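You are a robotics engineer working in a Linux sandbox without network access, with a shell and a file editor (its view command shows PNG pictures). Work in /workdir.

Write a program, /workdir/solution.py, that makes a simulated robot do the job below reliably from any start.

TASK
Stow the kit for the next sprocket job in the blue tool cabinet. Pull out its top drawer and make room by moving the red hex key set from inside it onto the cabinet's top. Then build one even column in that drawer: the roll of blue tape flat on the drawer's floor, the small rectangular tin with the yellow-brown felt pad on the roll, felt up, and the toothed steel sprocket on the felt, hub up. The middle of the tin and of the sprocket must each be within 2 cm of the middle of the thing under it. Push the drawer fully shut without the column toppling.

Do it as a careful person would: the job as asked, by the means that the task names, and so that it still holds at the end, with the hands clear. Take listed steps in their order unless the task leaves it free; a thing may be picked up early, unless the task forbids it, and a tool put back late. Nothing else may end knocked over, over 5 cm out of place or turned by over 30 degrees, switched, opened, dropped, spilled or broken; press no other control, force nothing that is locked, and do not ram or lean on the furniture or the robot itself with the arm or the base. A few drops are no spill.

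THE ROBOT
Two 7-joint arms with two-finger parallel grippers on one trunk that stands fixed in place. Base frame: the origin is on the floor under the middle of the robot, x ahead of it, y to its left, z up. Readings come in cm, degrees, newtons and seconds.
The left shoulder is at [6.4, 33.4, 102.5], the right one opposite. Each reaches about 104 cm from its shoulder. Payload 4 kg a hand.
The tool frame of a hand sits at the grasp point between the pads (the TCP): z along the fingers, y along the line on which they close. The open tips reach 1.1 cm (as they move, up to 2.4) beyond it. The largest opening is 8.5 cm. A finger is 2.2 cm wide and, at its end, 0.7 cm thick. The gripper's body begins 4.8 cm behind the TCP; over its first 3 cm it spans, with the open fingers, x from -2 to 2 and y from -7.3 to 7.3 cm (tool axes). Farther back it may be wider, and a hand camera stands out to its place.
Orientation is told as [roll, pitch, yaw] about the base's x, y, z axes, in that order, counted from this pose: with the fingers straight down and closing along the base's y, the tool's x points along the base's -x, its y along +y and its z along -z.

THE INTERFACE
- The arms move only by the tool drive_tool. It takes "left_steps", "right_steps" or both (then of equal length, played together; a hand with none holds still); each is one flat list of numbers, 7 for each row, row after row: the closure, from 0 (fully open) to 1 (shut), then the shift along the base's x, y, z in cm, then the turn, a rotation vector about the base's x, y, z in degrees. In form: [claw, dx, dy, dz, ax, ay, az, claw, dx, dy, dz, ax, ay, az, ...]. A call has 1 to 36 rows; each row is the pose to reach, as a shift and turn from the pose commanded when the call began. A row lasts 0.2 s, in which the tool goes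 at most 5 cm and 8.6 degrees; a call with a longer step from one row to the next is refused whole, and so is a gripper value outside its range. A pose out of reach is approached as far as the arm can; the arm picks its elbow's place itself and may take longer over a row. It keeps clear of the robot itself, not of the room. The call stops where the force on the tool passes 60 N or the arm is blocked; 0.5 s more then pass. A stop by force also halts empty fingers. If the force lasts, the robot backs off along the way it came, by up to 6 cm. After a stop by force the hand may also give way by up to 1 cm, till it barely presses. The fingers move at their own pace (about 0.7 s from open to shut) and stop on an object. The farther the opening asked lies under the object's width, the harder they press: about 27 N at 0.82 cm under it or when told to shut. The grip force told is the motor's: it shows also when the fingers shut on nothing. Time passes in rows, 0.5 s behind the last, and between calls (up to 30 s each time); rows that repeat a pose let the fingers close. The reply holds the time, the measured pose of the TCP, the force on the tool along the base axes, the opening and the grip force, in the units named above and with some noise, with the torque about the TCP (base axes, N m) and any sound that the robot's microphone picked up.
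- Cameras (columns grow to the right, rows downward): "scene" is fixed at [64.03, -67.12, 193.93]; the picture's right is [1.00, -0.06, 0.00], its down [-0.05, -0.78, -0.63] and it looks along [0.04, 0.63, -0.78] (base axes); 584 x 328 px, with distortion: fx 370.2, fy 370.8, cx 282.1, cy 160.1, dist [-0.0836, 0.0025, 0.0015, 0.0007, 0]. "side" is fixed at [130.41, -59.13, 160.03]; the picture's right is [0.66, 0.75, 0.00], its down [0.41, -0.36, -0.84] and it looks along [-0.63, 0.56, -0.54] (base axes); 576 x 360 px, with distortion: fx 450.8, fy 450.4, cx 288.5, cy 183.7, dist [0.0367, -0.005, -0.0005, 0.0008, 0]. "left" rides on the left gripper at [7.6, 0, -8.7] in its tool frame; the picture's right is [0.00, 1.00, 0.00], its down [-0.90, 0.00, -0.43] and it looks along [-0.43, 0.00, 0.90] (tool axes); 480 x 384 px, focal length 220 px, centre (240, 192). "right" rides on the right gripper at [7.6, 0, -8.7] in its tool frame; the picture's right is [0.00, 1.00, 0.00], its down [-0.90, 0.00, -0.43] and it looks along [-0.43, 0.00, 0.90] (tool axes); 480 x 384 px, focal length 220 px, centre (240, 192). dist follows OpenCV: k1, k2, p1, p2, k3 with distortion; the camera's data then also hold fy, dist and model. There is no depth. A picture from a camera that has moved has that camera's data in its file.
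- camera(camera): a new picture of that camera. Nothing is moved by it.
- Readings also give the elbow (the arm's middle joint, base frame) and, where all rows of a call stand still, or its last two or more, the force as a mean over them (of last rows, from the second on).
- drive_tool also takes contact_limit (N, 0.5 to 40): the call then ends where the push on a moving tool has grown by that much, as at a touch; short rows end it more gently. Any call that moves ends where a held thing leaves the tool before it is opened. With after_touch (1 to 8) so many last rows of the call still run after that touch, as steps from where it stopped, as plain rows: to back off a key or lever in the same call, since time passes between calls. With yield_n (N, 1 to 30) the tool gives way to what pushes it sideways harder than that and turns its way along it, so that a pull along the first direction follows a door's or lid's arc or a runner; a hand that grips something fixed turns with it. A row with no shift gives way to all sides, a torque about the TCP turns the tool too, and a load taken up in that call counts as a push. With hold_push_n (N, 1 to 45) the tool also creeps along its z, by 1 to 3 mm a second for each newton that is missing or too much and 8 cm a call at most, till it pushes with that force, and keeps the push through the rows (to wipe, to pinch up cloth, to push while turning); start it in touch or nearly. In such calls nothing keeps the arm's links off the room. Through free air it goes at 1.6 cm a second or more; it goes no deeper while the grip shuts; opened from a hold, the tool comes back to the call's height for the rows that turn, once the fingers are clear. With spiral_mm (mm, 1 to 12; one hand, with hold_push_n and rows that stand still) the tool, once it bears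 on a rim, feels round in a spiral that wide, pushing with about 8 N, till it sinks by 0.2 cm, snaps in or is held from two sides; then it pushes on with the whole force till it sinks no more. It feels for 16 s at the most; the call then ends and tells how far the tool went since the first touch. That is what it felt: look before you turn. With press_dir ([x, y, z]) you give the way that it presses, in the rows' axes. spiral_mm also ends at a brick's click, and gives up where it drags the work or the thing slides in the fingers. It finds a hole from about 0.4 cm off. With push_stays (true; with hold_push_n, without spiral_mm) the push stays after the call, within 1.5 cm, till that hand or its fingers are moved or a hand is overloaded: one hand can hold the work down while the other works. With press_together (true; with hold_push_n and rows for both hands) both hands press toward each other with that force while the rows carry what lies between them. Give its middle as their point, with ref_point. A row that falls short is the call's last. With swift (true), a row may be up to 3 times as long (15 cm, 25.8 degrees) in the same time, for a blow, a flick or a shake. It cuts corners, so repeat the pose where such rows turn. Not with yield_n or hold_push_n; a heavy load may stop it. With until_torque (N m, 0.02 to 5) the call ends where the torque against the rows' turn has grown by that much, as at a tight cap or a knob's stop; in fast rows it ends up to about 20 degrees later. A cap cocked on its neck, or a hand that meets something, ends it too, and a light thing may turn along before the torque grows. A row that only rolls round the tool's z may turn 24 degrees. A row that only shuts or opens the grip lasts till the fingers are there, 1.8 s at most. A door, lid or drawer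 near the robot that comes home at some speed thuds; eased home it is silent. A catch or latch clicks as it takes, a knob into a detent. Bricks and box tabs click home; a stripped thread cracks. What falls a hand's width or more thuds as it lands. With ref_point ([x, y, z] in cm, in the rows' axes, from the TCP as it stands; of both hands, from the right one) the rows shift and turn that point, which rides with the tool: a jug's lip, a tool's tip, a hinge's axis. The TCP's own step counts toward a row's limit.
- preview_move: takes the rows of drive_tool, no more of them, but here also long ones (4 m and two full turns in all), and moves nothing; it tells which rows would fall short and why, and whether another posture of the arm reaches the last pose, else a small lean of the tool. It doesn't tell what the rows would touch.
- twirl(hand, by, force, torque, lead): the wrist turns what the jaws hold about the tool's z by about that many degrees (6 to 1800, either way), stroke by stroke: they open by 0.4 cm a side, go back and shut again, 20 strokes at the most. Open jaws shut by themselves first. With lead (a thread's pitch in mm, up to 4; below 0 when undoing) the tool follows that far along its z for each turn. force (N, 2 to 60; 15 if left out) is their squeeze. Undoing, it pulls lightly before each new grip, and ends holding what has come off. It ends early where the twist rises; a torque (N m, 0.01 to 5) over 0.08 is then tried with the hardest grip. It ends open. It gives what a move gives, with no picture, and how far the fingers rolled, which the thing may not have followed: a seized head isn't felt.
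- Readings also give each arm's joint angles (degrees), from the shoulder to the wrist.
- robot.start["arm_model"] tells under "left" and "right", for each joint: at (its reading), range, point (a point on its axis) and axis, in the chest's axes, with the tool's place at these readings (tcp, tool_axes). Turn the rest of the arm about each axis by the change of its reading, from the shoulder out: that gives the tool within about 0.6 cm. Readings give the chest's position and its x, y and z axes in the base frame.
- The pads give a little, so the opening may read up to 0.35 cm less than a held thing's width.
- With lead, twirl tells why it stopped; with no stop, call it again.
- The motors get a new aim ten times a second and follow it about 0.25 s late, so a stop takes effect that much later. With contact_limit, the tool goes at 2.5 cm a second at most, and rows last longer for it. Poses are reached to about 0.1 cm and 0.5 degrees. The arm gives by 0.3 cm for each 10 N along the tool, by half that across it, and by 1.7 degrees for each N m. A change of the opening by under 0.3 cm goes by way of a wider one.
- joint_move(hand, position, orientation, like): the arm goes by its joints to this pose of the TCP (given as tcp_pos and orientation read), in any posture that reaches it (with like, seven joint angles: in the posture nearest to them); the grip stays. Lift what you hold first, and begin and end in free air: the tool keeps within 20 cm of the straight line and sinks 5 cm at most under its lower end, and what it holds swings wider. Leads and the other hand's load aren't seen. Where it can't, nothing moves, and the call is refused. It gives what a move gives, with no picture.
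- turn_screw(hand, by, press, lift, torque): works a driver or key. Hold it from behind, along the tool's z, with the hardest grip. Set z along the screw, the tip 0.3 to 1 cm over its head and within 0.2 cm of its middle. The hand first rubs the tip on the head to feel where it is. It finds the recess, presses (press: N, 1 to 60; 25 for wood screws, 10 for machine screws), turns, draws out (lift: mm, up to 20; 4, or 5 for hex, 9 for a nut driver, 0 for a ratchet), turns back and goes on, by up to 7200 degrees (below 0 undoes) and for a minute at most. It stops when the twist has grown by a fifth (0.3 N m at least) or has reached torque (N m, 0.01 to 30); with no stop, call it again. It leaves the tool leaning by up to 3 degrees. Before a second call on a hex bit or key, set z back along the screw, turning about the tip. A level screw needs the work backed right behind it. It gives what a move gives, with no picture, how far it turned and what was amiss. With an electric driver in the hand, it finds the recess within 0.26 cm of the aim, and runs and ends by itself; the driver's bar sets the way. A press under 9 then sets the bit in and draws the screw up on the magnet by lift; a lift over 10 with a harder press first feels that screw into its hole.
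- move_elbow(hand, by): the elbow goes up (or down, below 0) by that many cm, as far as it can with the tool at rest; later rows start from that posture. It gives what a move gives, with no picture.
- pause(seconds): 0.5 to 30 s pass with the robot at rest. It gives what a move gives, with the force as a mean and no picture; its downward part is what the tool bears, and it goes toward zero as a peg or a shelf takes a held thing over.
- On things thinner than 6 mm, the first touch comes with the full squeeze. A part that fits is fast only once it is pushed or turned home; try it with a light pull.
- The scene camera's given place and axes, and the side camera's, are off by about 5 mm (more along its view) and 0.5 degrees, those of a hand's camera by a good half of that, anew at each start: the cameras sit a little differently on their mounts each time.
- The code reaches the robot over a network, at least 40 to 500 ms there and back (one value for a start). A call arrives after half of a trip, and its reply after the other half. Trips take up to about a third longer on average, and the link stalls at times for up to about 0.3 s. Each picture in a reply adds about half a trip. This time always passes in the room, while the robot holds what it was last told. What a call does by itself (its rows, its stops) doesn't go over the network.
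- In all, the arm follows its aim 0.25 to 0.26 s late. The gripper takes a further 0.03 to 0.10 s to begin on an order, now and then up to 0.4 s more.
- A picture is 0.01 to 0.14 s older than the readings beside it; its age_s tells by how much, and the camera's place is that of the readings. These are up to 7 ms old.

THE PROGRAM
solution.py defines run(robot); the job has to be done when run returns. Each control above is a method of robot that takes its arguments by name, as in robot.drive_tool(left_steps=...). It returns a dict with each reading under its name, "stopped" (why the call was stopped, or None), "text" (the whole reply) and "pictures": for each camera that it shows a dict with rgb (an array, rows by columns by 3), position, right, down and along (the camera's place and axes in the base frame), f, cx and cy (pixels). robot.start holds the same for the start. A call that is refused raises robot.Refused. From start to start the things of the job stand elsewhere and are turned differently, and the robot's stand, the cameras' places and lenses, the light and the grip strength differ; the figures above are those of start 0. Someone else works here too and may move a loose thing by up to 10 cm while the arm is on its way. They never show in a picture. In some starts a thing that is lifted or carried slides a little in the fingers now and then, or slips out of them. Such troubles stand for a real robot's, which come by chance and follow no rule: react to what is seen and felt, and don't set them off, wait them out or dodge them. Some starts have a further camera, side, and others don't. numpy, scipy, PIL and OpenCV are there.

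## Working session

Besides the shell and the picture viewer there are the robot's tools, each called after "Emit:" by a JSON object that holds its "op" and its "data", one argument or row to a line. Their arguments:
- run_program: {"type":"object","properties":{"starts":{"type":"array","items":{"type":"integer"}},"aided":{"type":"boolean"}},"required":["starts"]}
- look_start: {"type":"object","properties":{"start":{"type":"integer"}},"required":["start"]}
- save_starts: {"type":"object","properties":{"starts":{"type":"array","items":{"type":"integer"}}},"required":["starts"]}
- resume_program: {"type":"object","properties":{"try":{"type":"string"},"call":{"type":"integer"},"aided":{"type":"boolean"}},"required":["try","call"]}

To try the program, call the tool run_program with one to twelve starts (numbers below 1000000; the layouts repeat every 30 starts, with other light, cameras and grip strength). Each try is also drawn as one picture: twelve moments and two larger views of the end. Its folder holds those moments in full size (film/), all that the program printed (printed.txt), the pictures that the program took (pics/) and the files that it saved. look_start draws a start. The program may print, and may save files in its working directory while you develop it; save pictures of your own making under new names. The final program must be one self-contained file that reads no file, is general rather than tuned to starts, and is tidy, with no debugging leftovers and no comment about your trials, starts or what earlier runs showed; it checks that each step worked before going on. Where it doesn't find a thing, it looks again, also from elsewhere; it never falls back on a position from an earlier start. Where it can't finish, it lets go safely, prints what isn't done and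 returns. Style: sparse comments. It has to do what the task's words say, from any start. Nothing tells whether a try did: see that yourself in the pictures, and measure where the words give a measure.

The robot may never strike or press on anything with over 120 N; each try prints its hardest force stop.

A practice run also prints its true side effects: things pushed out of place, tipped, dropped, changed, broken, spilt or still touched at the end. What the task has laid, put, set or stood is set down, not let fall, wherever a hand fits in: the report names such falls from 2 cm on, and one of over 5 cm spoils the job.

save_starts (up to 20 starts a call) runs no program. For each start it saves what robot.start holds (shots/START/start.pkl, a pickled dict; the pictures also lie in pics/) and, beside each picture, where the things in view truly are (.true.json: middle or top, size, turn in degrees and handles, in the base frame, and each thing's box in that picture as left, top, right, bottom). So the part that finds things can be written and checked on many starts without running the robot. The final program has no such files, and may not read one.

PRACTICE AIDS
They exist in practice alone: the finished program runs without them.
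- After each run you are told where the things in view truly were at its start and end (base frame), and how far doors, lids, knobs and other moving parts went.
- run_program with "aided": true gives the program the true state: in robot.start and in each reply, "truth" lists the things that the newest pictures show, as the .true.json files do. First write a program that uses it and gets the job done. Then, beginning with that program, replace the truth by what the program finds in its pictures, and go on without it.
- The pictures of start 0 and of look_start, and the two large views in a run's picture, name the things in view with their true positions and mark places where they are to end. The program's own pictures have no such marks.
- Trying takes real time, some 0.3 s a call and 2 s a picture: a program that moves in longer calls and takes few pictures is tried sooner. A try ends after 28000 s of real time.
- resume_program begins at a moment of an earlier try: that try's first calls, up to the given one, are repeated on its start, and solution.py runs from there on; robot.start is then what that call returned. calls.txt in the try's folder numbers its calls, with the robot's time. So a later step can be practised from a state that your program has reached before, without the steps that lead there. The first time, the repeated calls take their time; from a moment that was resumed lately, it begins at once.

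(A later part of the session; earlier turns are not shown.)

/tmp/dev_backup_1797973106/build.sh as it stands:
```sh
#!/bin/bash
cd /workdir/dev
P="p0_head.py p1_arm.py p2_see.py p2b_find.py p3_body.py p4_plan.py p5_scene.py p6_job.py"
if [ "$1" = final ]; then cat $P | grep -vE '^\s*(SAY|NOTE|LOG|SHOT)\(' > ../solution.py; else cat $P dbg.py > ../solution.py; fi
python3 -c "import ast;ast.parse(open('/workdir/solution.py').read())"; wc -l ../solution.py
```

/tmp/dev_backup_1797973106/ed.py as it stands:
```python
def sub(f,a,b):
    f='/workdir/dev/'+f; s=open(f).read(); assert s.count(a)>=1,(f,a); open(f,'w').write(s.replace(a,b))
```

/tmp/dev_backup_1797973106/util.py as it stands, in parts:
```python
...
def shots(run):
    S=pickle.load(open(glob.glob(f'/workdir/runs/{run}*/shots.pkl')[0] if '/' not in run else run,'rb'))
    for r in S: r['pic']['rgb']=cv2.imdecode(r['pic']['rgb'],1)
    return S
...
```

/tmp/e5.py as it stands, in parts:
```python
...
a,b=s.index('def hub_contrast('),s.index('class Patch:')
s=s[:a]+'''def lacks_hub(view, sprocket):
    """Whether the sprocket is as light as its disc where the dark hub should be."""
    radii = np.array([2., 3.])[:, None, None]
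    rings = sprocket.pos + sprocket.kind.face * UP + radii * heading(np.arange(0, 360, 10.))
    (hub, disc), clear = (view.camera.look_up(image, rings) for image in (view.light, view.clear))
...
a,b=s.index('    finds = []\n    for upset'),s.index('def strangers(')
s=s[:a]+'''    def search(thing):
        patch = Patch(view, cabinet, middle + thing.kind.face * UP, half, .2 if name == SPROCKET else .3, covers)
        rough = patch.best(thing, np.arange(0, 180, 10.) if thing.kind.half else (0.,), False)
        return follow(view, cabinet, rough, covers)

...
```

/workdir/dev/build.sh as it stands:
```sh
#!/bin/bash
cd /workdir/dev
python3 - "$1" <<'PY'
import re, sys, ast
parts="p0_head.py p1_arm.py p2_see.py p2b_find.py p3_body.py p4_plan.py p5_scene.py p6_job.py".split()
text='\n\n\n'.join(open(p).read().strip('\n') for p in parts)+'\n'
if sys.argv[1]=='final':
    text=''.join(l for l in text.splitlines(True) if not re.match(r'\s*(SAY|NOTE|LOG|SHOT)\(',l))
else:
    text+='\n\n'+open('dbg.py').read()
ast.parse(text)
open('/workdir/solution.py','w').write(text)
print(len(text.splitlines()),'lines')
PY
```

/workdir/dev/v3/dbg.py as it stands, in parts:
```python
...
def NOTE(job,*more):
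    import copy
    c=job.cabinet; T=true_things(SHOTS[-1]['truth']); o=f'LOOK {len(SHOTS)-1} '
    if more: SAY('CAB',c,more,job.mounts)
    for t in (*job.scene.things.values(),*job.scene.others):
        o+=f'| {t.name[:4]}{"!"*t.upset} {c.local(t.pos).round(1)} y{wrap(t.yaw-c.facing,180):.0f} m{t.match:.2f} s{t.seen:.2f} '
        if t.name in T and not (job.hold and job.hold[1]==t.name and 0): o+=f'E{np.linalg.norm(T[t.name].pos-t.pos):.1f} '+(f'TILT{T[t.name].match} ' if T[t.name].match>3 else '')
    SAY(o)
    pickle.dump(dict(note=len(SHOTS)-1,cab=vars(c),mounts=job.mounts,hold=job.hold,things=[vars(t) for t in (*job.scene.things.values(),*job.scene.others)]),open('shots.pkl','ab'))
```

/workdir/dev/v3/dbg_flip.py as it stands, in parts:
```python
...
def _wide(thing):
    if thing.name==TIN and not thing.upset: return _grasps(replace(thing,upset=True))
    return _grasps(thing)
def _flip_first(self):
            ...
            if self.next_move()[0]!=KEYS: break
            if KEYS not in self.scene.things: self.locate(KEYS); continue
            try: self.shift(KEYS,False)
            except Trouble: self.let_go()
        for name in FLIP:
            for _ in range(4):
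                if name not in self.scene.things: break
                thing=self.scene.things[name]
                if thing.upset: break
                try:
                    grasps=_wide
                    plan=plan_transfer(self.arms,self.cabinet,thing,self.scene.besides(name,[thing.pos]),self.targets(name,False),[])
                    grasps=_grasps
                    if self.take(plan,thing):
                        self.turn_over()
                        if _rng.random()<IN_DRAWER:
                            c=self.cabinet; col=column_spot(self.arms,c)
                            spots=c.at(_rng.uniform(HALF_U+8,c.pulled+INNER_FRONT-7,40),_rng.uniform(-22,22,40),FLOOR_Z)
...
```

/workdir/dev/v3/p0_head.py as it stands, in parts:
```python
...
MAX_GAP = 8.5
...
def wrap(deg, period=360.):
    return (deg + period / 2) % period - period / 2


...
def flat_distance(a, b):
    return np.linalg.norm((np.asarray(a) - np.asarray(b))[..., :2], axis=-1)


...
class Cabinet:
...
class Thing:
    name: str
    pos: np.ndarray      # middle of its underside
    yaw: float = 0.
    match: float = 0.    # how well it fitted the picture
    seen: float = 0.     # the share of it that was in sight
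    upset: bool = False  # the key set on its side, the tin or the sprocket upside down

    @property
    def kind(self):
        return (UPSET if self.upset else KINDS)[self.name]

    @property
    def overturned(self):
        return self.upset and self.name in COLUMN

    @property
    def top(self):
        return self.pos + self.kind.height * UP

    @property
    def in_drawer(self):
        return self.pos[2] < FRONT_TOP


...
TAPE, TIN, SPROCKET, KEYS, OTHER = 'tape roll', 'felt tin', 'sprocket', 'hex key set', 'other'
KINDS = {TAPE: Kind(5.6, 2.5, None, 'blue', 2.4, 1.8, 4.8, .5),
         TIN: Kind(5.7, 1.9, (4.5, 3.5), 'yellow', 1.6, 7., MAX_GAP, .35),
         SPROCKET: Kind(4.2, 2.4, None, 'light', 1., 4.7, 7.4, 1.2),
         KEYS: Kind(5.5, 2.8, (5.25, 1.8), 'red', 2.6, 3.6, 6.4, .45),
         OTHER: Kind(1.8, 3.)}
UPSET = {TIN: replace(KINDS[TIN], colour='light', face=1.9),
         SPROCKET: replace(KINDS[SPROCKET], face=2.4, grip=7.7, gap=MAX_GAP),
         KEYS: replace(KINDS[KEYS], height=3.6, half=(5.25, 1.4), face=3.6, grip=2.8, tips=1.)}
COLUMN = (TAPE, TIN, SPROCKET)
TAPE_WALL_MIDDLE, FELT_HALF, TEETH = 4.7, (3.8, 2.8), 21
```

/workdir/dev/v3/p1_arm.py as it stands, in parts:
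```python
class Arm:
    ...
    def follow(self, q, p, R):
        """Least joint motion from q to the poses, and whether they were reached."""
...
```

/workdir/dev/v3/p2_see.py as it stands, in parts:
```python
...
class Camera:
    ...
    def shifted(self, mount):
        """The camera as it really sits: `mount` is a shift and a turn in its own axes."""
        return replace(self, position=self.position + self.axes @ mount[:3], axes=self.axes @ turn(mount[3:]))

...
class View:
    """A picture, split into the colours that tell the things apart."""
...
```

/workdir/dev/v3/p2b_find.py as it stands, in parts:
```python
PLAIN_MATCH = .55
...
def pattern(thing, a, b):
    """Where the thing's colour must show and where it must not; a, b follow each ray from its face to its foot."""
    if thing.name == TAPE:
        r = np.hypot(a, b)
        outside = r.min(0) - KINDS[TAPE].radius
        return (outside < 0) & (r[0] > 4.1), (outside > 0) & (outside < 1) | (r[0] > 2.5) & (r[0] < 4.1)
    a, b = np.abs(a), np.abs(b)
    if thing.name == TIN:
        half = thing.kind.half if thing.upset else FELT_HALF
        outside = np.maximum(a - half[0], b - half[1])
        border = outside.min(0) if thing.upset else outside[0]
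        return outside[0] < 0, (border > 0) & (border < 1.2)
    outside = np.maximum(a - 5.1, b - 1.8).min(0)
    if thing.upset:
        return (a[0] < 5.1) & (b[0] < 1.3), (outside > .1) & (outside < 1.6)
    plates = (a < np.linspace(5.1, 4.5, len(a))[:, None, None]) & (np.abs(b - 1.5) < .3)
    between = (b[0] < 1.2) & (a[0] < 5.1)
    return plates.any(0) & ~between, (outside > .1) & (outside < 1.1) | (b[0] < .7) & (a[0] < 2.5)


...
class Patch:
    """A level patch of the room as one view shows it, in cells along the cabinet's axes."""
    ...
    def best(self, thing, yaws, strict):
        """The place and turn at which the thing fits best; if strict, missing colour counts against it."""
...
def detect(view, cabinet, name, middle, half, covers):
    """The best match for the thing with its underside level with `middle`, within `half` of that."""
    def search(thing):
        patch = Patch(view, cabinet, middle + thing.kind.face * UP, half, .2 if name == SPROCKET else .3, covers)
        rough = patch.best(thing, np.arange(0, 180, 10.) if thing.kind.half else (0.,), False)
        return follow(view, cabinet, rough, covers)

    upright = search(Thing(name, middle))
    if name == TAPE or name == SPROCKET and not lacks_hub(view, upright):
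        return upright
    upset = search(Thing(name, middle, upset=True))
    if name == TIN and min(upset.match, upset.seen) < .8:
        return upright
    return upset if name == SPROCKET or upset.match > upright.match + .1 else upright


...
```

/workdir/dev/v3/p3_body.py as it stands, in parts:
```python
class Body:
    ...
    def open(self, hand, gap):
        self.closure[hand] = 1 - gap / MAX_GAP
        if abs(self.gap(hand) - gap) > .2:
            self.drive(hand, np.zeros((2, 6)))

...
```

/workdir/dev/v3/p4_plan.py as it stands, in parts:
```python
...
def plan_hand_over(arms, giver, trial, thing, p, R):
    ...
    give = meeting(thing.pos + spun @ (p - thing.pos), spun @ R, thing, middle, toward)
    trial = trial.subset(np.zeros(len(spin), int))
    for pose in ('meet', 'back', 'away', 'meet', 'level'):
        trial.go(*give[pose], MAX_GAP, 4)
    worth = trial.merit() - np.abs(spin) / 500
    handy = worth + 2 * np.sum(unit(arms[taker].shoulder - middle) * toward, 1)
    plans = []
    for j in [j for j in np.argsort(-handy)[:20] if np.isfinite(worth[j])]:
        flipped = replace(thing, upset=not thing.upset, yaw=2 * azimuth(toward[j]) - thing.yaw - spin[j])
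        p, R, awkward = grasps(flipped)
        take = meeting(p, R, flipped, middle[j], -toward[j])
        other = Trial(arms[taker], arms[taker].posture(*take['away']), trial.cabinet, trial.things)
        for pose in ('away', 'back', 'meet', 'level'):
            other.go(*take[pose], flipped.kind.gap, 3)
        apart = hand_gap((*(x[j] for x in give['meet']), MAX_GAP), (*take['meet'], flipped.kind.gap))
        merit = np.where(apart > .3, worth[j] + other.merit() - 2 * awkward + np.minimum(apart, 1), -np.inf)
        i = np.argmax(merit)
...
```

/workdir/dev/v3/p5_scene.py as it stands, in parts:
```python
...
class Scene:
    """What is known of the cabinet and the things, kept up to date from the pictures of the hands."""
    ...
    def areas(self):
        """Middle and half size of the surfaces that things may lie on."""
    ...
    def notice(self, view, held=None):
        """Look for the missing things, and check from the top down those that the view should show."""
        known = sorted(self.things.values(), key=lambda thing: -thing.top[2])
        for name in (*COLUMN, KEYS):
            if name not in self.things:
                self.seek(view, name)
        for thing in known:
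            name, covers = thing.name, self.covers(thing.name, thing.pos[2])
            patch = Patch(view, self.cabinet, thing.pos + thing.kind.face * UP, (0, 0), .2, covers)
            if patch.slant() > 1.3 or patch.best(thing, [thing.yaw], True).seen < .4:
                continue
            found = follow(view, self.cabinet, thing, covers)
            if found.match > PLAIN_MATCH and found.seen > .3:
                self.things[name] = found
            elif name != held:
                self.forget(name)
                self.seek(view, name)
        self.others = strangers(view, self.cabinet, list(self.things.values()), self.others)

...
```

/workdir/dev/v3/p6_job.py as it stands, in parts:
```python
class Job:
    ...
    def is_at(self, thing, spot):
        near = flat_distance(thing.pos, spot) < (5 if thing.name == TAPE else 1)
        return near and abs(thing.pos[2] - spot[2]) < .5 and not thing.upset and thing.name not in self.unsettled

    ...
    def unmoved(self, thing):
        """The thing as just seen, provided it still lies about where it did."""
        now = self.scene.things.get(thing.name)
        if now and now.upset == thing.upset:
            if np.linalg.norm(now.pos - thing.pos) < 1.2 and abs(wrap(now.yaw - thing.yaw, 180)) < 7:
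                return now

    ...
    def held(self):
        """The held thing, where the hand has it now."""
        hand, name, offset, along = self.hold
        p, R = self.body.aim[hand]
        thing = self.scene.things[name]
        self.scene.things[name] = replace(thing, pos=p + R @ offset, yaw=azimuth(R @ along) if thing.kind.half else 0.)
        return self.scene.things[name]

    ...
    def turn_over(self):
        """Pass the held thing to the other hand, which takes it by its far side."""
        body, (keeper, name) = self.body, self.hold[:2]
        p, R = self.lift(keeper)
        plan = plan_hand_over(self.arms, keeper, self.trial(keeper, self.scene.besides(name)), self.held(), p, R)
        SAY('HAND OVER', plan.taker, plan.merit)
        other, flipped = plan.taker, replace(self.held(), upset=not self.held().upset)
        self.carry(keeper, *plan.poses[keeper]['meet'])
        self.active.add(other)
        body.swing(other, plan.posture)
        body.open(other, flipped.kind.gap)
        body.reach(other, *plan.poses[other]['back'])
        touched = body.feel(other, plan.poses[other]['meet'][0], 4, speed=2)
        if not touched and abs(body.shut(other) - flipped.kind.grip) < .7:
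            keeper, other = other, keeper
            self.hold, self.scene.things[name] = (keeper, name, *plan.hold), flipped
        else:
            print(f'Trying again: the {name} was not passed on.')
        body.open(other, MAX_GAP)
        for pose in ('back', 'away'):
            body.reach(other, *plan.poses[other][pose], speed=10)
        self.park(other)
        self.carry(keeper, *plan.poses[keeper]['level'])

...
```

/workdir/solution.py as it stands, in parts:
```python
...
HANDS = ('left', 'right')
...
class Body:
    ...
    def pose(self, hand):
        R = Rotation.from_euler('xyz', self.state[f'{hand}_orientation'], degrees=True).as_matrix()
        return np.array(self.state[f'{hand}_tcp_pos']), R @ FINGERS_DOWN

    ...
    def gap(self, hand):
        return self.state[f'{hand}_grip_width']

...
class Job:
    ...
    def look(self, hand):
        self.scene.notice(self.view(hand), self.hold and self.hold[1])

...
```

```bash
cd /workdir/dev && python3 - <<'E'
from ed import sub
sub('p0_head.py','''    upset: bool = False  # the key set on its side, the tin or the sprocket upside down
''','''    roll: int = 0        # 90 on its side, 180 upside down
''')
sub('p0_head.py','return (UPSET if self.upset else KINDS)[self.name]','return ROLLED.get((self.name, self.roll), KINDS[self.name])')
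sub('p0_head.py','return self.upset and self.name in COLUMN','return self.roll > 0 and self.name in COLUMN')
sub('p0_head.py','''UPSET = {TIN: replace(KINDS[TIN], colour='light', face=1.9),
         SPROCKET: replace(KINDS[SPROCKET], face=2.4, grip=7.7, gap=MAX_GAP),
         KEYS: replace(KINDS[KEYS], height=3.6, half=(5.25, 1.4), face=3.6, grip=2.8, tips=1.)}''',
'''ROLLED = {(TIN, 180): replace(KINDS[TIN], colour='light', face=1.9),
          (SPROCKET, 180): replace(KINDS[SPROCKET], face=2.4, grip=7.7, gap=MAX_GAP),
          (KEYS, 90): replace(KINDS[KEYS], height=3.6, half=(5.25, 1.4), face=3.6, grip=2.8, tips=1.)}''')
sub('p2b_find.py','half = thing.kind.half if thing.upset else FELT_HALF','half = thing.kind.half if thing.roll else FELT_HALF')
sub('p2b_find.py','border = outside.min(0) if thing.upset else outside[0]','border = outside.min(0) if thing.roll else outside[0]')
sub('p2b_find.py','''    if thing.upset:
        return (a[0] < 5.1)''','''    if thing.roll == 90:
        return (a[0] < 5.1)''')
sub('p2b_find.py','''    return plates.any(0) & ~between, (outside > .1) & (outside < 1.1) | (b[0] < .7) & (a[0] < 2.5)
''','''    sides, border = plates.any(0) & ~between, (outside > .1) & (outside < 1.1)
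    if thing.roll:
        return sides | between & (a[0] < 2.3), border | (b[0] < .7) & (np.abs(a[0] - 4.4) < .7)
    return sides, border | (b[0] < .7) & (a[0] < 2.5)
''')
sub('p2b_find.py','''    upset = search(Thing(name, middle, upset=True))
    if name == TIN and min(upset.match, upset.seen) < .8:
        return upright
    return upset if name == SPROCKET or upset.match > upright.match + .1 else upright
''','''    rolled = max((search(Thing(name, middle, roll=roll)) for roll in ((90, 180) if name == KEYS else (180,))),
                 key=lambda thing: thing.match)
    if name == TIN and min(rolled.match, rolled.seen) < .8:
        return upright
    return rolled if name == SPROCKET or rolled.match > upright.match + .1 else upright
''')
sub('p4_plan.py','upset=not thing.upset','roll=180 - thing.roll')
sub('p6_job.py','and not thing.upset and','and not thing.roll and')
sub('p6_job.py','now.upset == thing.upset','now.roll == thing.roll')
sub('p6_job.py','upset=not self.held().upset','roll=180 - self.held().roll')
sub('dbg.py','{"!"*t.upset}','{"!"*(t.roll//90)}')
sub('dbg_flip.py','not thing.upset: return _grasps(replace(thing,upset=True))','not thing.roll: return _grasps(replace(thing,roll=180))')
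sub('dbg_flip.py','if thing.upset: break','if thing.roll: break')
sub('p5_scene.py','''            if found.match > PLAIN_MATCH and found.seen > .3:
''','''            if found.match > PLAIN_MATCH and found.seen > .3 and (name == held or abs(found.yaw - thing.yaw) < 10):
''')
E
./build.sh final; cp ../solution.py /tmp/cand.py; cat ../runs/021_start155/pics/078_right.json | head -c 700; ls ../runs/015_start128/pics | grep png | tr '\n' ' '; grep -l "hex ! \|hex !" ../runs/*/log.txt
```

```text
1622 lines
{"position": [31.5, -6.1, 100.69], "right": [0.222, 0.9751, -0.0046], "down": [0.8797, -0.1983, 0.4322], "along": [0.4205, -0.1, -0.9018], "f": 219.9, "cx": 240.0, "cy": 192.0, "age_s": 0.042}000_left.png 000_right.png 000_scene.png 000_side.png 005_left.png 010_right.png 047_left.png 054_right.png 056_right.png 070_right.png 073_right.png 077_right.png 079_right.png 085_right.png 087_right.png 095_right.png 098_right.png 106_right.png 110_right.png 112_right.png 120_right.png 123_right.png 131_right.png 135_right.png 137_right.png 144_right.png 148_right.png 154_right.png 159_right.png 161_right.png 169_right.png 172_right.png 179_right.png 184_right.png 
```

```bash
cd /workdir && cat > /tmp/keys.py <<'E'
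import sys, glob, json, numpy as np, cv2
sys.dont_write_bytecode=True
sys.path.insert(0,'/tmp')
import cand as S
def load(p):
    m=json.load(open(p[:-4]+'.json')); m['rgb']=np.ascontiguousarray(cv2.imread(p)[...,::-1]); return m
def go(run, centre, facing, pulled, lo, hi):
    cab=S.Cabinet(np.r_[centre,0.],facing,pulled); sc=S.Scene(cab)
    for p in sorted(glob.glob(f'runs/{run}/pics/*.png')):
        n=int(p.split('/')[-1][:3])
        if not lo<=n<=hi: continue
        v=S.View('right',load(p))
        out=[]
        for middle,half in sc.areas():
            row=[]
            for roll in (0,90,180):
                t=S.Thing(S.KEYS,middle,roll=roll)
                patch=S.Patch(v,cab,middle+t.kind.face*S.UP,half,.3,[])
                t=S.follow(v,cab,patch.best(t,np.arange(0,180,10.),False),[])
                row.append(t)
            out.append(row)
        row=max(out,key=lambda r:max(t.match*(t.seen>.55) for t in r))
        print(run,n,' | '.join(f'{t.roll}: m{t.match:.2f} s{t.seen:.2f} y{S.wrap(t.yaw,180):.0f} {t.pos.round(1)}' for t in row))
go('021_start155',(63.6,-28.3),135.,35.8,49,185)
E
python3 /tmp/keys.py; python3 - <<'E'
import re
print(open('/workdir/runs/015_start128/printed.txt').read())
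import json
print(json.load(open('/workdir/runs/015_start128/pics/056_right.json')))
E
ls shots 2>/dev/null | head -40 | tr '\n' ' '
```

```text
021_start155 49 0: m0.86 s1.00 y69 [43.6  1.4 85.2] | 90: m0.57 s1.00 y68 [40.9  2.1 85.2] | 180: m0.55 s1.00 y69 [43.6  1.4 85.2]
021_start155 56 0: m0.90 s1.00 y69 [43.8  1.9 85.2] | 90: m0.24 s1.00 y-83 [44.   2.2 85.2] | 180: m0.49 s1.00 y69 [43.8  2.1 85.2]
021_start155 58 0: m0.95 s1.00 y69 [43.8  2.  85.2] | 90: m0.23 s1.00 y-85 [44.2  2.6 85.2] | 180: m0.52 s1.00 y69 [44.1  2.9 85.2]
021_start155 72 0: m0.24 s1.00 y-76 [39.5 -8.7 85.2] | 90: m0.61 s1.00 y-11 [40.  -7.8 85.2] | 180: m0.92 s1.00 y-24 [39.5 -7.8 85.2]
021_start155 76 0: m0.78 s1.00 y-23 [39.2 -7.7 85.2] | 90: m0.60 s1.00 y-35 [38.8 -7.6 85.2] | 180: m0.96 s1.00 y-23 [39.2 -7.7 85.2]
021_start155 78 0: m0.42 s1.00 y-49 [40.5 -6.5 85.2] | 90: m0.61 s1.00 y-31 [38.5 -7.5 85.2] | 180: m0.99 s1.00 y-23 [39.2 -7.7 85.2]
021_start155 84 0: m0.78 s1.00 y-23 [39.2 -7.6 85.2] | 90: m0.60 s1.00 y-35 [38.8 -7.5 85.2] | 180: m0.96 s1.00 y-23 [39.2 -7.6 85.2]
021_start155 86 0: m0.43 s1.00 y-49 [40.5 -6.5 85.2] | 90: m0.61 s1.00 y-32 [38.5 -7.5 85.2] | 180: m0.99 s1.00 y-23 [39.2 -7.7 85.2]
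021_start155 92 0: m0.78 s1.00 y-23 [39.2 -7.6 85.2] | 90: m0.61 s1.00 y-16 [38.8 -7.5 85.2] | 180: m0.95 s1.00 y-24 [39.2 -7.6 85.2]
021_start155 97 0: m0.78 s1.00 y-23 [39.3 -7.7 85.2] | 90: m0.60 s1.00 y-35 [38.8 -7.6 85.2] | 180: m0.96 s1.00 y-23 [39.3 -7.7 85.2]
021_start155 100 0: m0.42 s1.00 y-49 [40.5 -6.5 85.2] | 90: m0.60 s1.00 y-32 [38.5 -7.5 85.2] | 180: m0.99 s1.00 y-23 [39.2 -7.7 85.2]
021_start155 105 0: m0.78 s1.00 y-23 [39.2 -7.6 85.2] | 90: m0.61 s1.00 y-16 [38.8 -7.5 85.2] | 180: m0.95 s1.00 y-24 [39.2 -7.6 85.2]
021_start155 111 0: m0.77 s1.00 y-23 [39.1 -7.6 85.2] | 90: m0.60 s1.00 y-35 [38.7 -7.5 85.2] | 180: m0.95 s1.00 y-23 [39.1 -7.6 85.2]
021_start155 113 0: m0.43 s1.00 y-49 [40.5 -6.5 85.2] | 90: m0.61 s1.00 y-31 [38.5 -7.5 85.2] | 180: m0.99 s1.00 y-23 [39.2 -7.7 85.2]
021_start155 119 0: m0.78 s1.00 y-23 [39.2 -7.6 85.2] | 90: m0.61 s1.00 y-16 [38.8 -7.5 85.2] | 180: m0.95 s1.00 y-24 [39.2 -7.6 85.2]
021_start155 124 0: m0.78 s1.00 y-23 [39.2 -7.7 85.2] | 90: m0.60 s1.00 y-34 [38.7 -7.5 85.2] | 180: m0.95 s1.00 y-23 [39.2 -7.7 85.2]
021_start155 126 0: m0.43 s1.00 y-49 [40.5 -6.5 85.2] | 90: m0.61 s1.00 y-30 [38.5 -7.5 85.2] | 180: m0.99 s1.00 y-23 [39.2 -7.7 85.2]
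021_start155 136 0: m0.78 s1.00 y-19 [39.1 -7.8 85.2] | 90: m0.60 s1.00 y-9 [38.6 -7.7 85.2] | 180: m0.96 s1.00 y-19 [39.1 -7.8 85.2]
021_start155 141 0: m0.78 s1.00 y-19 [39.3 -8.  85.2] | 90: m0.59 s1.00 y-10 [39.5 -8.1 85.2] | 180: m0.96 s1.00 y-19 [39.3 -8.  85.2]
021_start155 144 0: m0.28 s1.00 y2 [ 43.8 -10.9  85.2] | 90: m0.58 s1.00 y-12 [44.  -9.5 85.2] | 180: m0.99 s1.00 y-19 [44.1 -9.5 85.2]
021_start155 148 0: m0.73 s1.00 y-19 [44.1 -9.4 85.2] | 90: m0.64 s1.00 y-11 [43.6 -9.3 85.2] | 180: m0.91 s1.00 y-19 [44.1 -9.4 85.2]
021_start155 151 0: m0.74 s1.00 y-19 [44.  -9.3 85.2] | 90: m0.63 s1.00 y-8 [43.8 -9.2 85.2] | 180: m0.92 s1.00 y-19 [44.  -9.3 85.2]
021_start155 161 0: m0.74 s1.00 y-19 [37.2 -3.6 85.2] | 90: m0.64 s1.00 y-7 [37.  -3.5 85.2] | 180: m0.92 s1.00 y-19 [37.2 -3.6 85.2]
021_start155 165 0: m0.78 s1.00 y-19 [37.5 -3.9 85.2] | 90: m0.61 s1.00 y-10 [37.8 -4.1 85.2] | 180: m0.95 s1.00 y-19 [37.5 -3.9 85.2]
021_start155 167 0: m0.81 s1.00 y-19 [37.5 -3.9 85.2] | 90: m0.61 s1.00 y-25 [38.3 -4.1 85.2] | 180: m0.99 s1.00 y-19 [37.5 -3.9 85.2]
021_start155 174 0: m0.41 s1.00 y-18 [ 49.7 -19.2  96. ] | 90: m0.63 s1.00 y7 [ 53.1 -20.9  96. ] | 180: m0.49 s1.00 y-3 [ 50.9 -20.5  96. ]
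021_start155 178 0: m0.38 s1.00 y-14 [ 57.9 -19.4  96. ] | 90: m0.61 s1.00 y5 [ 58.4 -18.7  96. ] | 180: m0.48 s1.00 y-15 [ 57.3 -19.2  96. ]
021_start155 185 0: m0.77 s1.00 y-19 [ 58.7 -19.2  96. ] | 90: m0.61 s1.00 y-9 [ 59.1 -19.4  96. ] | 180: m0.95 s1.00 y-19 [ 58.7 -19.2  96. ]

{'position': [29.23, -10.36, 100.13], 'right': [0.6964, 0.7176, -0.0044], 'down': [0.6491, -0.6272, 0.4304], 'along': [0.3062, -0.3027, -0.9026], 'f': 219.9, 'cx': 240.0, 'cy': 192.0, 'age_s': 0.075}
0 1 10 11 12 13 14 15 16 17 18 19 2 20 21 22 23 24 25 26 27 28 29 3 4 5 6 7 8 9 
```

```bash
cd /workdir && cat > /tmp/keys2.py <<'E'
import sys, glob, json, pickle, numpy as np, cv2, collections
sys.dont_write_bytecode=True
sys.path.insert(0,'/tmp')
import cand as S
from multiprocessing import Pool
def recs(p):
    f=open(p,'rb'); out=[]
    while True:
        try: out.append(pickle.load(f))
        except Exception: return out
def go(p):
    R=recs(p); shots=[r for r in R if 'cam' in r]; res=[]
    for n in (r for r in R if 'note' in r):
        s=shots[n['note']]
        if s['cam'] not in S.HANDS or not s['truth'] or n['hold']: continue
        t=[t for t in s['truth'] if t['name']=='hex key set']
        if not t: continue
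        t=t[0]; z=t['foot_top_z'][0]
        if min(abs(z-85.2),abs(z-96))>.3: continue
        roll=int(round(t['tilt']/90)*90)
        if abs(roll-t['tilt'])>5: continue
        if roll==0 and np.random.rand()>.25: continue
        cab=S.Cabinet(**n['cab']); pic=dict(s['pic']); pic['rgb']=cv2.imdecode(pic['rgb'],1)
        v=S.View(s['cam'],pic); v.camera=v.given.shifted(n['mounts'].get(s['cam'],np.zeros(6)))
        pos=np.r_[t['centre'][:2],85.2 if z<90 else 96.]
        f=S.detect(v,cab,S.KEYS,pos,(4,4),[])
        if f.match>S.PLAIN_MATCH and f.seen>.55:
            res.append((p,n['note'],roll,f.roll,round(float(f.match),2),round(float(f.seen),2),round(float(S.flat_distance(f.pos,pos)),1),round(float(S.wrap(f.yaw-t['yaw'],180)))))
    return res
with Pool(4) as P: res=sum(P.map(go,sorted(glob.glob('runs/*/shots.pkl'))),[])
print(collections.Counter((r[2],r[3]) for r in res))
for r in res:
    if r[2]!=r[3]: print(r)
E
time python3 /tmp/keys2.py 2>&1 | tail -50
```

```text
Counter({(0, 0): 158, (90, 90): 11, (0, 90): 4})
('runs/014_start96/shots.pkl', 31, 0, 90, 0.88, 0.75, 5.6, 22)
('runs/018_start21/shots.pkl', 45, 0, 90, 0.55, 0.63, 3.2, -14)
('runs/018_start6/shots.pkl', 107, 0, 90, 0.91, 0.93, 5.6, -1)
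('runs/020_start32/shots.pkl', 129, 0, 90, 0.86, 1.0, 6.7, 0)
real	1m18.890s
user	2m21.368s
sys	0m13.284s
```

```bash
cd /workdir && python3 - <<'E'
import pickle, cv2, numpy as np
def recs(p):
    f=open(p,'rb'); out=[]
    while True:
        try: out.append(pickle.load(f))
        except Exception: return out
T=[]
for p,i in (('014_start96',31),('018_start21',45),('018_start6',107),('020_start32',129)):
    s=[r for r in recs(f'runs/{p}/shots.pkl') if 'cam' in r][i]
    T.append(cv2.resize(cv2.imdecode(s['pic']['rgb'],1)[...,::-1].copy(),(400,320)))
    print(p,[ (t['centre'],t['tilt']) for t in s['truth'] if 'hex' in t['name']], s['pic']['position'])
cv2.imwrite('/tmp/o.png',np.hstack(T))
E
```

```text
014_start96 [([58.7, 48.7, 97.4], 0)] [ 40.37  24.66 111.39]
018_start21 [([50.5, -24.9, 97.4], 0)] [ 23.97 -17.6  116.63]
018_start6 [([58.4, 48.8, 97.4], 0)] [ 48.96  -2.99 119.4 ]
020_start32 [([68.8, -47.2, 97.4], 0)] [ 54.01  15.11 116.37]
```

View /tmp/o.png

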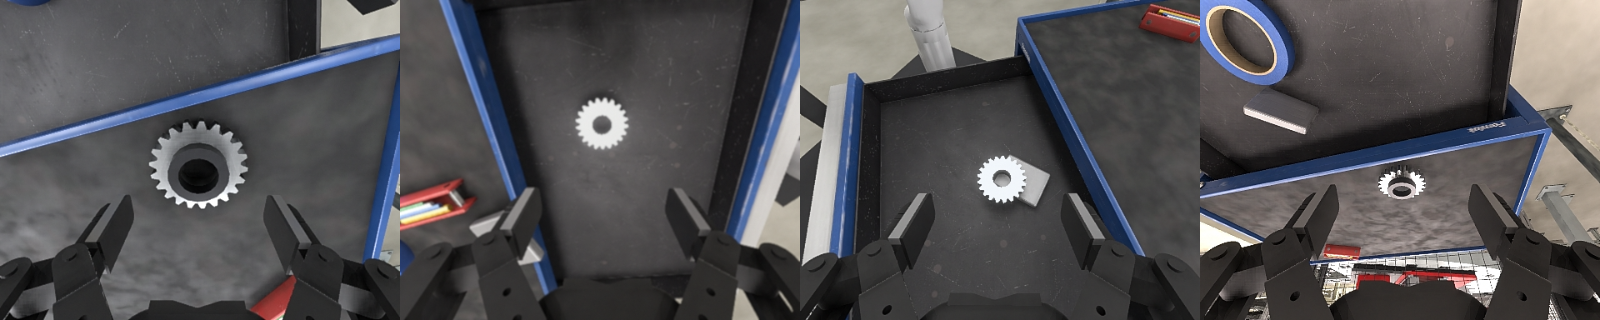

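```bash
cd /workdir && python3 - <<'E'
import pickle, glob, numpy as np, collections
def recs(p):
    f=open(p,'rb'); out=[]
    while True:
        try: out.append(pickle.load(f))
        except Exception: return out
H=collections.Counter()
for p in sorted(glob.glob('runs/01[1-4]*/shots.pkl')+glob.glob('runs/019*/shots.pkl')):
    N=[r for r in recs(p) if 'note' in r]
    for a,b in zip(N,N[1:]):
        for name in ('felt tin','hex key set'):
            if any(n['hold'] and n['hold'][1]==name for n in (a,b)): continue
            ta=[t for t in a['things'] if t['name']==name]; tb=[t for t in b['things'] if t['name']==name]
            if ta and tb and ta[0]['match']!=tb[0]['match'] and np.linalg.norm(ta[0]['pos']-tb[0]['pos'])<2.5:
                d=abs((tb[0]['yaw']-ta[0]['yaw']+90)%180-90)
                H[(name,int(d//2*2))]+=1
                if d>=10: print(p,b['note'],name,round(d),[ (round(float(t[0]['match']),2),round(float(t[0]['seen']),2)) for t in (ta,tb)], b['hold'] and b['hold'][1])
print(sorted(H.items()))
E
```

```text
runs/012_start60/shots.pkl 16 felt tin 14 [(0.64, 0.79), (0.84, 0.57)] None
runs/014_start119/shots.pkl 17 felt tin 14 [(0.73, 0.93), (0.96, 1.0)] None
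runs/019_start29/shots.pkl 13 felt tin 14 [(0.65, 0.82), (0.61, 1.0)] None
runs/019_start29/shots.pkl 14 felt tin 10 [(0.61, 1.0), (0.65, 0.99)] None
[(('felt tin', 0), 254), (('felt tin', 2), 9), (('felt tin', 10), 1), (('felt tin', 14), 3), (('hex key set', 0), 239), (('hex key set', 2), 25), (('hex key set', 4), 3), (('hex key set', 6), 5)]
```

```bash
cd /workdir && python3 /tmp/lint.py; awk 'length>120' solution.py; grep -n "SAY\|NOTE\|LOG\|SHOT\|truth\|open(" solution.py | grep -v "body.open\|def open"; rm -rf __pycache__
```

```text
attr never read red
```

Emit:
{"op": "run_program", "data": {
  "starts": [155]
}}

```text
start 155: the program ran to its end; ended at 343 s after 135 calls; force stops 0; side effects: none; picture: runs/022_start155/film.png
truly, at the start (base frame, cm): top tool cabinet drawer middle [56.7, -21.3, 87.2], slid to 0.0 (shut 0.0, open 37.5); tool cabinet top top [63.6, -28.3, 96.0], turned -135.0 degrees; masking tape middle [45.7, -24.7, 97.2], turned -42.0 degrees; oiled felt pad middle [57.3, -34.4, 96.9], turned 4.0 degrees; timing sprocket middle [73.3, 2.4, 97.2], turned 21.0 degrees
truly, at the end (base frame, cm): top tool cabinet drawer middle [56.7, -21.3, 87.2], slid to -0.0 (shut 0.0, open 37.5); hex key set middle [58.9, -19.4, 97.4], turned 69.0 degrees; tool cabinet top top [63.6, -28.3, 96.0], turned -135.0 degrees; masking tape middle [60.4, -24.6, 86.5], turned -43.0 degrees; oiled felt pad middle [60.4, -24.9, 88.7], turned 4.0 degrees; timing sprocket middle [60.4, -24.9, 90.8], turned 1.0 degrees
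truly, parts that move: top tool cabinet drawer slides from 0 (shut) to 375 (open) mm: 0 at the start, 0 to 357.5 on the way, -0 at the end; second tool cabinet drawer slides from 0 (shut) to 375 (open) mm: 0 at the start, 0 to 0 on the way, 0 at the end; third tool cabinet drawer slides from 0 (shut) to 375 (open) mm: 0 at the start, 0 to 0 on the way, 0 at the end; fourth tool cabinet drawer slides from 0 (shut) to 375 (open) mm: 0 at the start, 0 to 0 on the way, 0 at the end
```

```bash
cd /workdir/dev && cat res.py | head -40; ls ../shots/5; sed -n 40,53p ../runs/021_start155/calls.txt
```

```text
import sys,glob,re,json
for pat in sys.argv[1:]:
    for d in sorted(glob.glob(f'/workdir/runs/{pat}')): print(d, sorted(x.split('/')[-1] for x in glob.glob(d+'/*')))
pics
start.pkl
40 152.7 s camera
41 154.0 s drive_tool
42 155.2 s drive_tool
43 157.7 s drive_tool
44 159.5 s drive_tool
45 162.7 s drive_tool
46 166.2 s drive_tool
47 167.3 s drive_tool
48 168.9 s drive_tool
49 170.5 s drive_tool
50 171.8 s drive_tool
51 173.4 s drive_tool
52 173.5 s camera
53 184.3 s joint_move
```

Emit:
{"op": "save_starts", "data": {
  "starts": [155]
}}

```text
shots/155: start.pkl, pics/000_scene.true.json, pics/000_right.true.json, pics/000_left.true.json, pics/000_side.true.json
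```

```bash
cd /workdir/dev && cat > dbg_resume.py <<'E'

def _job_init(self, robot, _init=Job.__init__):
    first=pickle.load(open('/workdir/shots/155/start.pkl','rb'))
    now=robot.start
    class R:
        start=first
        def __getattr__(s,k): return getattr(robot,k)
    _init(self,R())
    self.body.state=now
    self.body.aim={h:self.body.pose(h) for h in HANDS}
    self.body.closure={h:float(np.clip(1-self.body.gap(h)/MAX_GAP,0,1)) for h in HANDS}
def _find(self):
    self.scene=Scene(Cabinet(np.array([63.64,-28.28,0.]),135.,35.76))
    self.look('right')
Job.__init__=_job_init; Job.find_cabinet=_find
E
cp ../solution.py final_v4.py; ./build.sh; cat dbg_resume.py >> ../solution.py; python3 - <<'E'
import base64,pickle,zlib,numpy as np
s=pickle.load(open('/workdir/shots/155/start.pkl','rb'))
def plain(x):
    if isinstance(x,dict): return {k:plain(v) for k,v in x.items() if k not in('text','scene','side')}
    if isinstance(x,np.ndarray): return 'RGB' if x.ndim==3 else x.tolist()
    return x
t=open('/workdir/solution.py').read().replace("pickle.load(open('/workdir/shots/155/start.pkl','rb'))",repr(plain(s)).replace("'RGB'","np.zeros((384,480,3),np.uint8)"))
open('/workdir/solution.py','w').write(t)
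import ast; ast.parse(t)
E
```

```text
1667 lines
```

Emit:
{"op": "resume_program", "data": {
  "try": "021_start155",
  "call": 51,
  "aided": true
}}

```text
start 155: the program ran to its end; ended at 553 s after 173 calls; force stops 0; side effects: none; picture: runs/024_start155/film.png
truly, at the start (base frame, cm): top tool cabinet drawer middle [56.7, -21.3, 87.2], slid to 0.0 (shut 0.0, open 37.5); tool cabinet top top [63.6, -28.3, 96.0], turned -135.0 degrees; masking tape middle [45.7, -24.7, 97.2], turned -42.0 degrees; oiled felt pad middle [57.3, -34.4, 96.9], turned 4.0 degrees; timing sprocket middle [73.3, 2.4, 97.2], turned 21.0 degrees
truly, at the end (base frame, cm): top tool cabinet drawer middle [56.7, -21.3, 87.2], slid to -0.0 (shut 0.0, open 37.5); hex key set middle [42.9, -40.1, 97.4], turned -24.0 degrees; tool cabinet top top [63.6, -28.3, 96.0], turned -135.0 degrees; masking tape middle [60.0, -24.5, 86.5], turned -51.0 degrees; oiled felt pad middle [59.9, -24.5, 88.7], turned 4.0 degrees; timing sprocket middle [60.0, -24.5, 90.8], turned 0.0 degrees
truly, parts that move: top tool cabinet drawer slides from 0 (shut) to 375 (open) mm: 0 at the start, 0 to 357.7 on the way, -0 at the end; second tool cabinet drawer slides from 0 (shut) to 375 (open) mm: 0 at the start, 0 to 0 on the way, 0 at the end; third tool cabinet drawer slides from 0 (shut) to 375 (open) mm: 0 at the start, 0 to 0 on the way, 0 at the end; fourth tool cabinet drawer slides from 0 (shut) to 375 (open) mm: 0 at the start, 0 to 0 on the way, 0 at the end
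solution.py:620: RuntimeWarning: divide by zero encountered in divide
  depth = np.linspace(0, kind.face, 7)[:, None, None] / self.eye[2]
solution.py:620: RuntimeWarning: invalid value encountered in divide
  depth = np.linspace(0, kind.face, 7)[:, None, None] / self.eye[2]
solution.py:448: RuntimeWarning: invalid value encountered in add
  return c * a + s * b, c * b - s * a
solution.py:448: RuntimeWarning: invalid value encountered in subtract
  return c * a + s * b, c * b - s * a
solution.py:634: RuntimeWarning: Mean of empty slice.
  seen=seen[colour].mean())
  ret = ret.dtype.type(ret / rcount)
Trying again: the hex key set did not arrive (stopped in row 11 (right hand): the held thing left the tool; the commanded pose is now the measured one).
Trying again: the tape roll did not arrive (stopped in row 13 (right hand): the held thing left the tool; the commanded pose is now the measured one).
```

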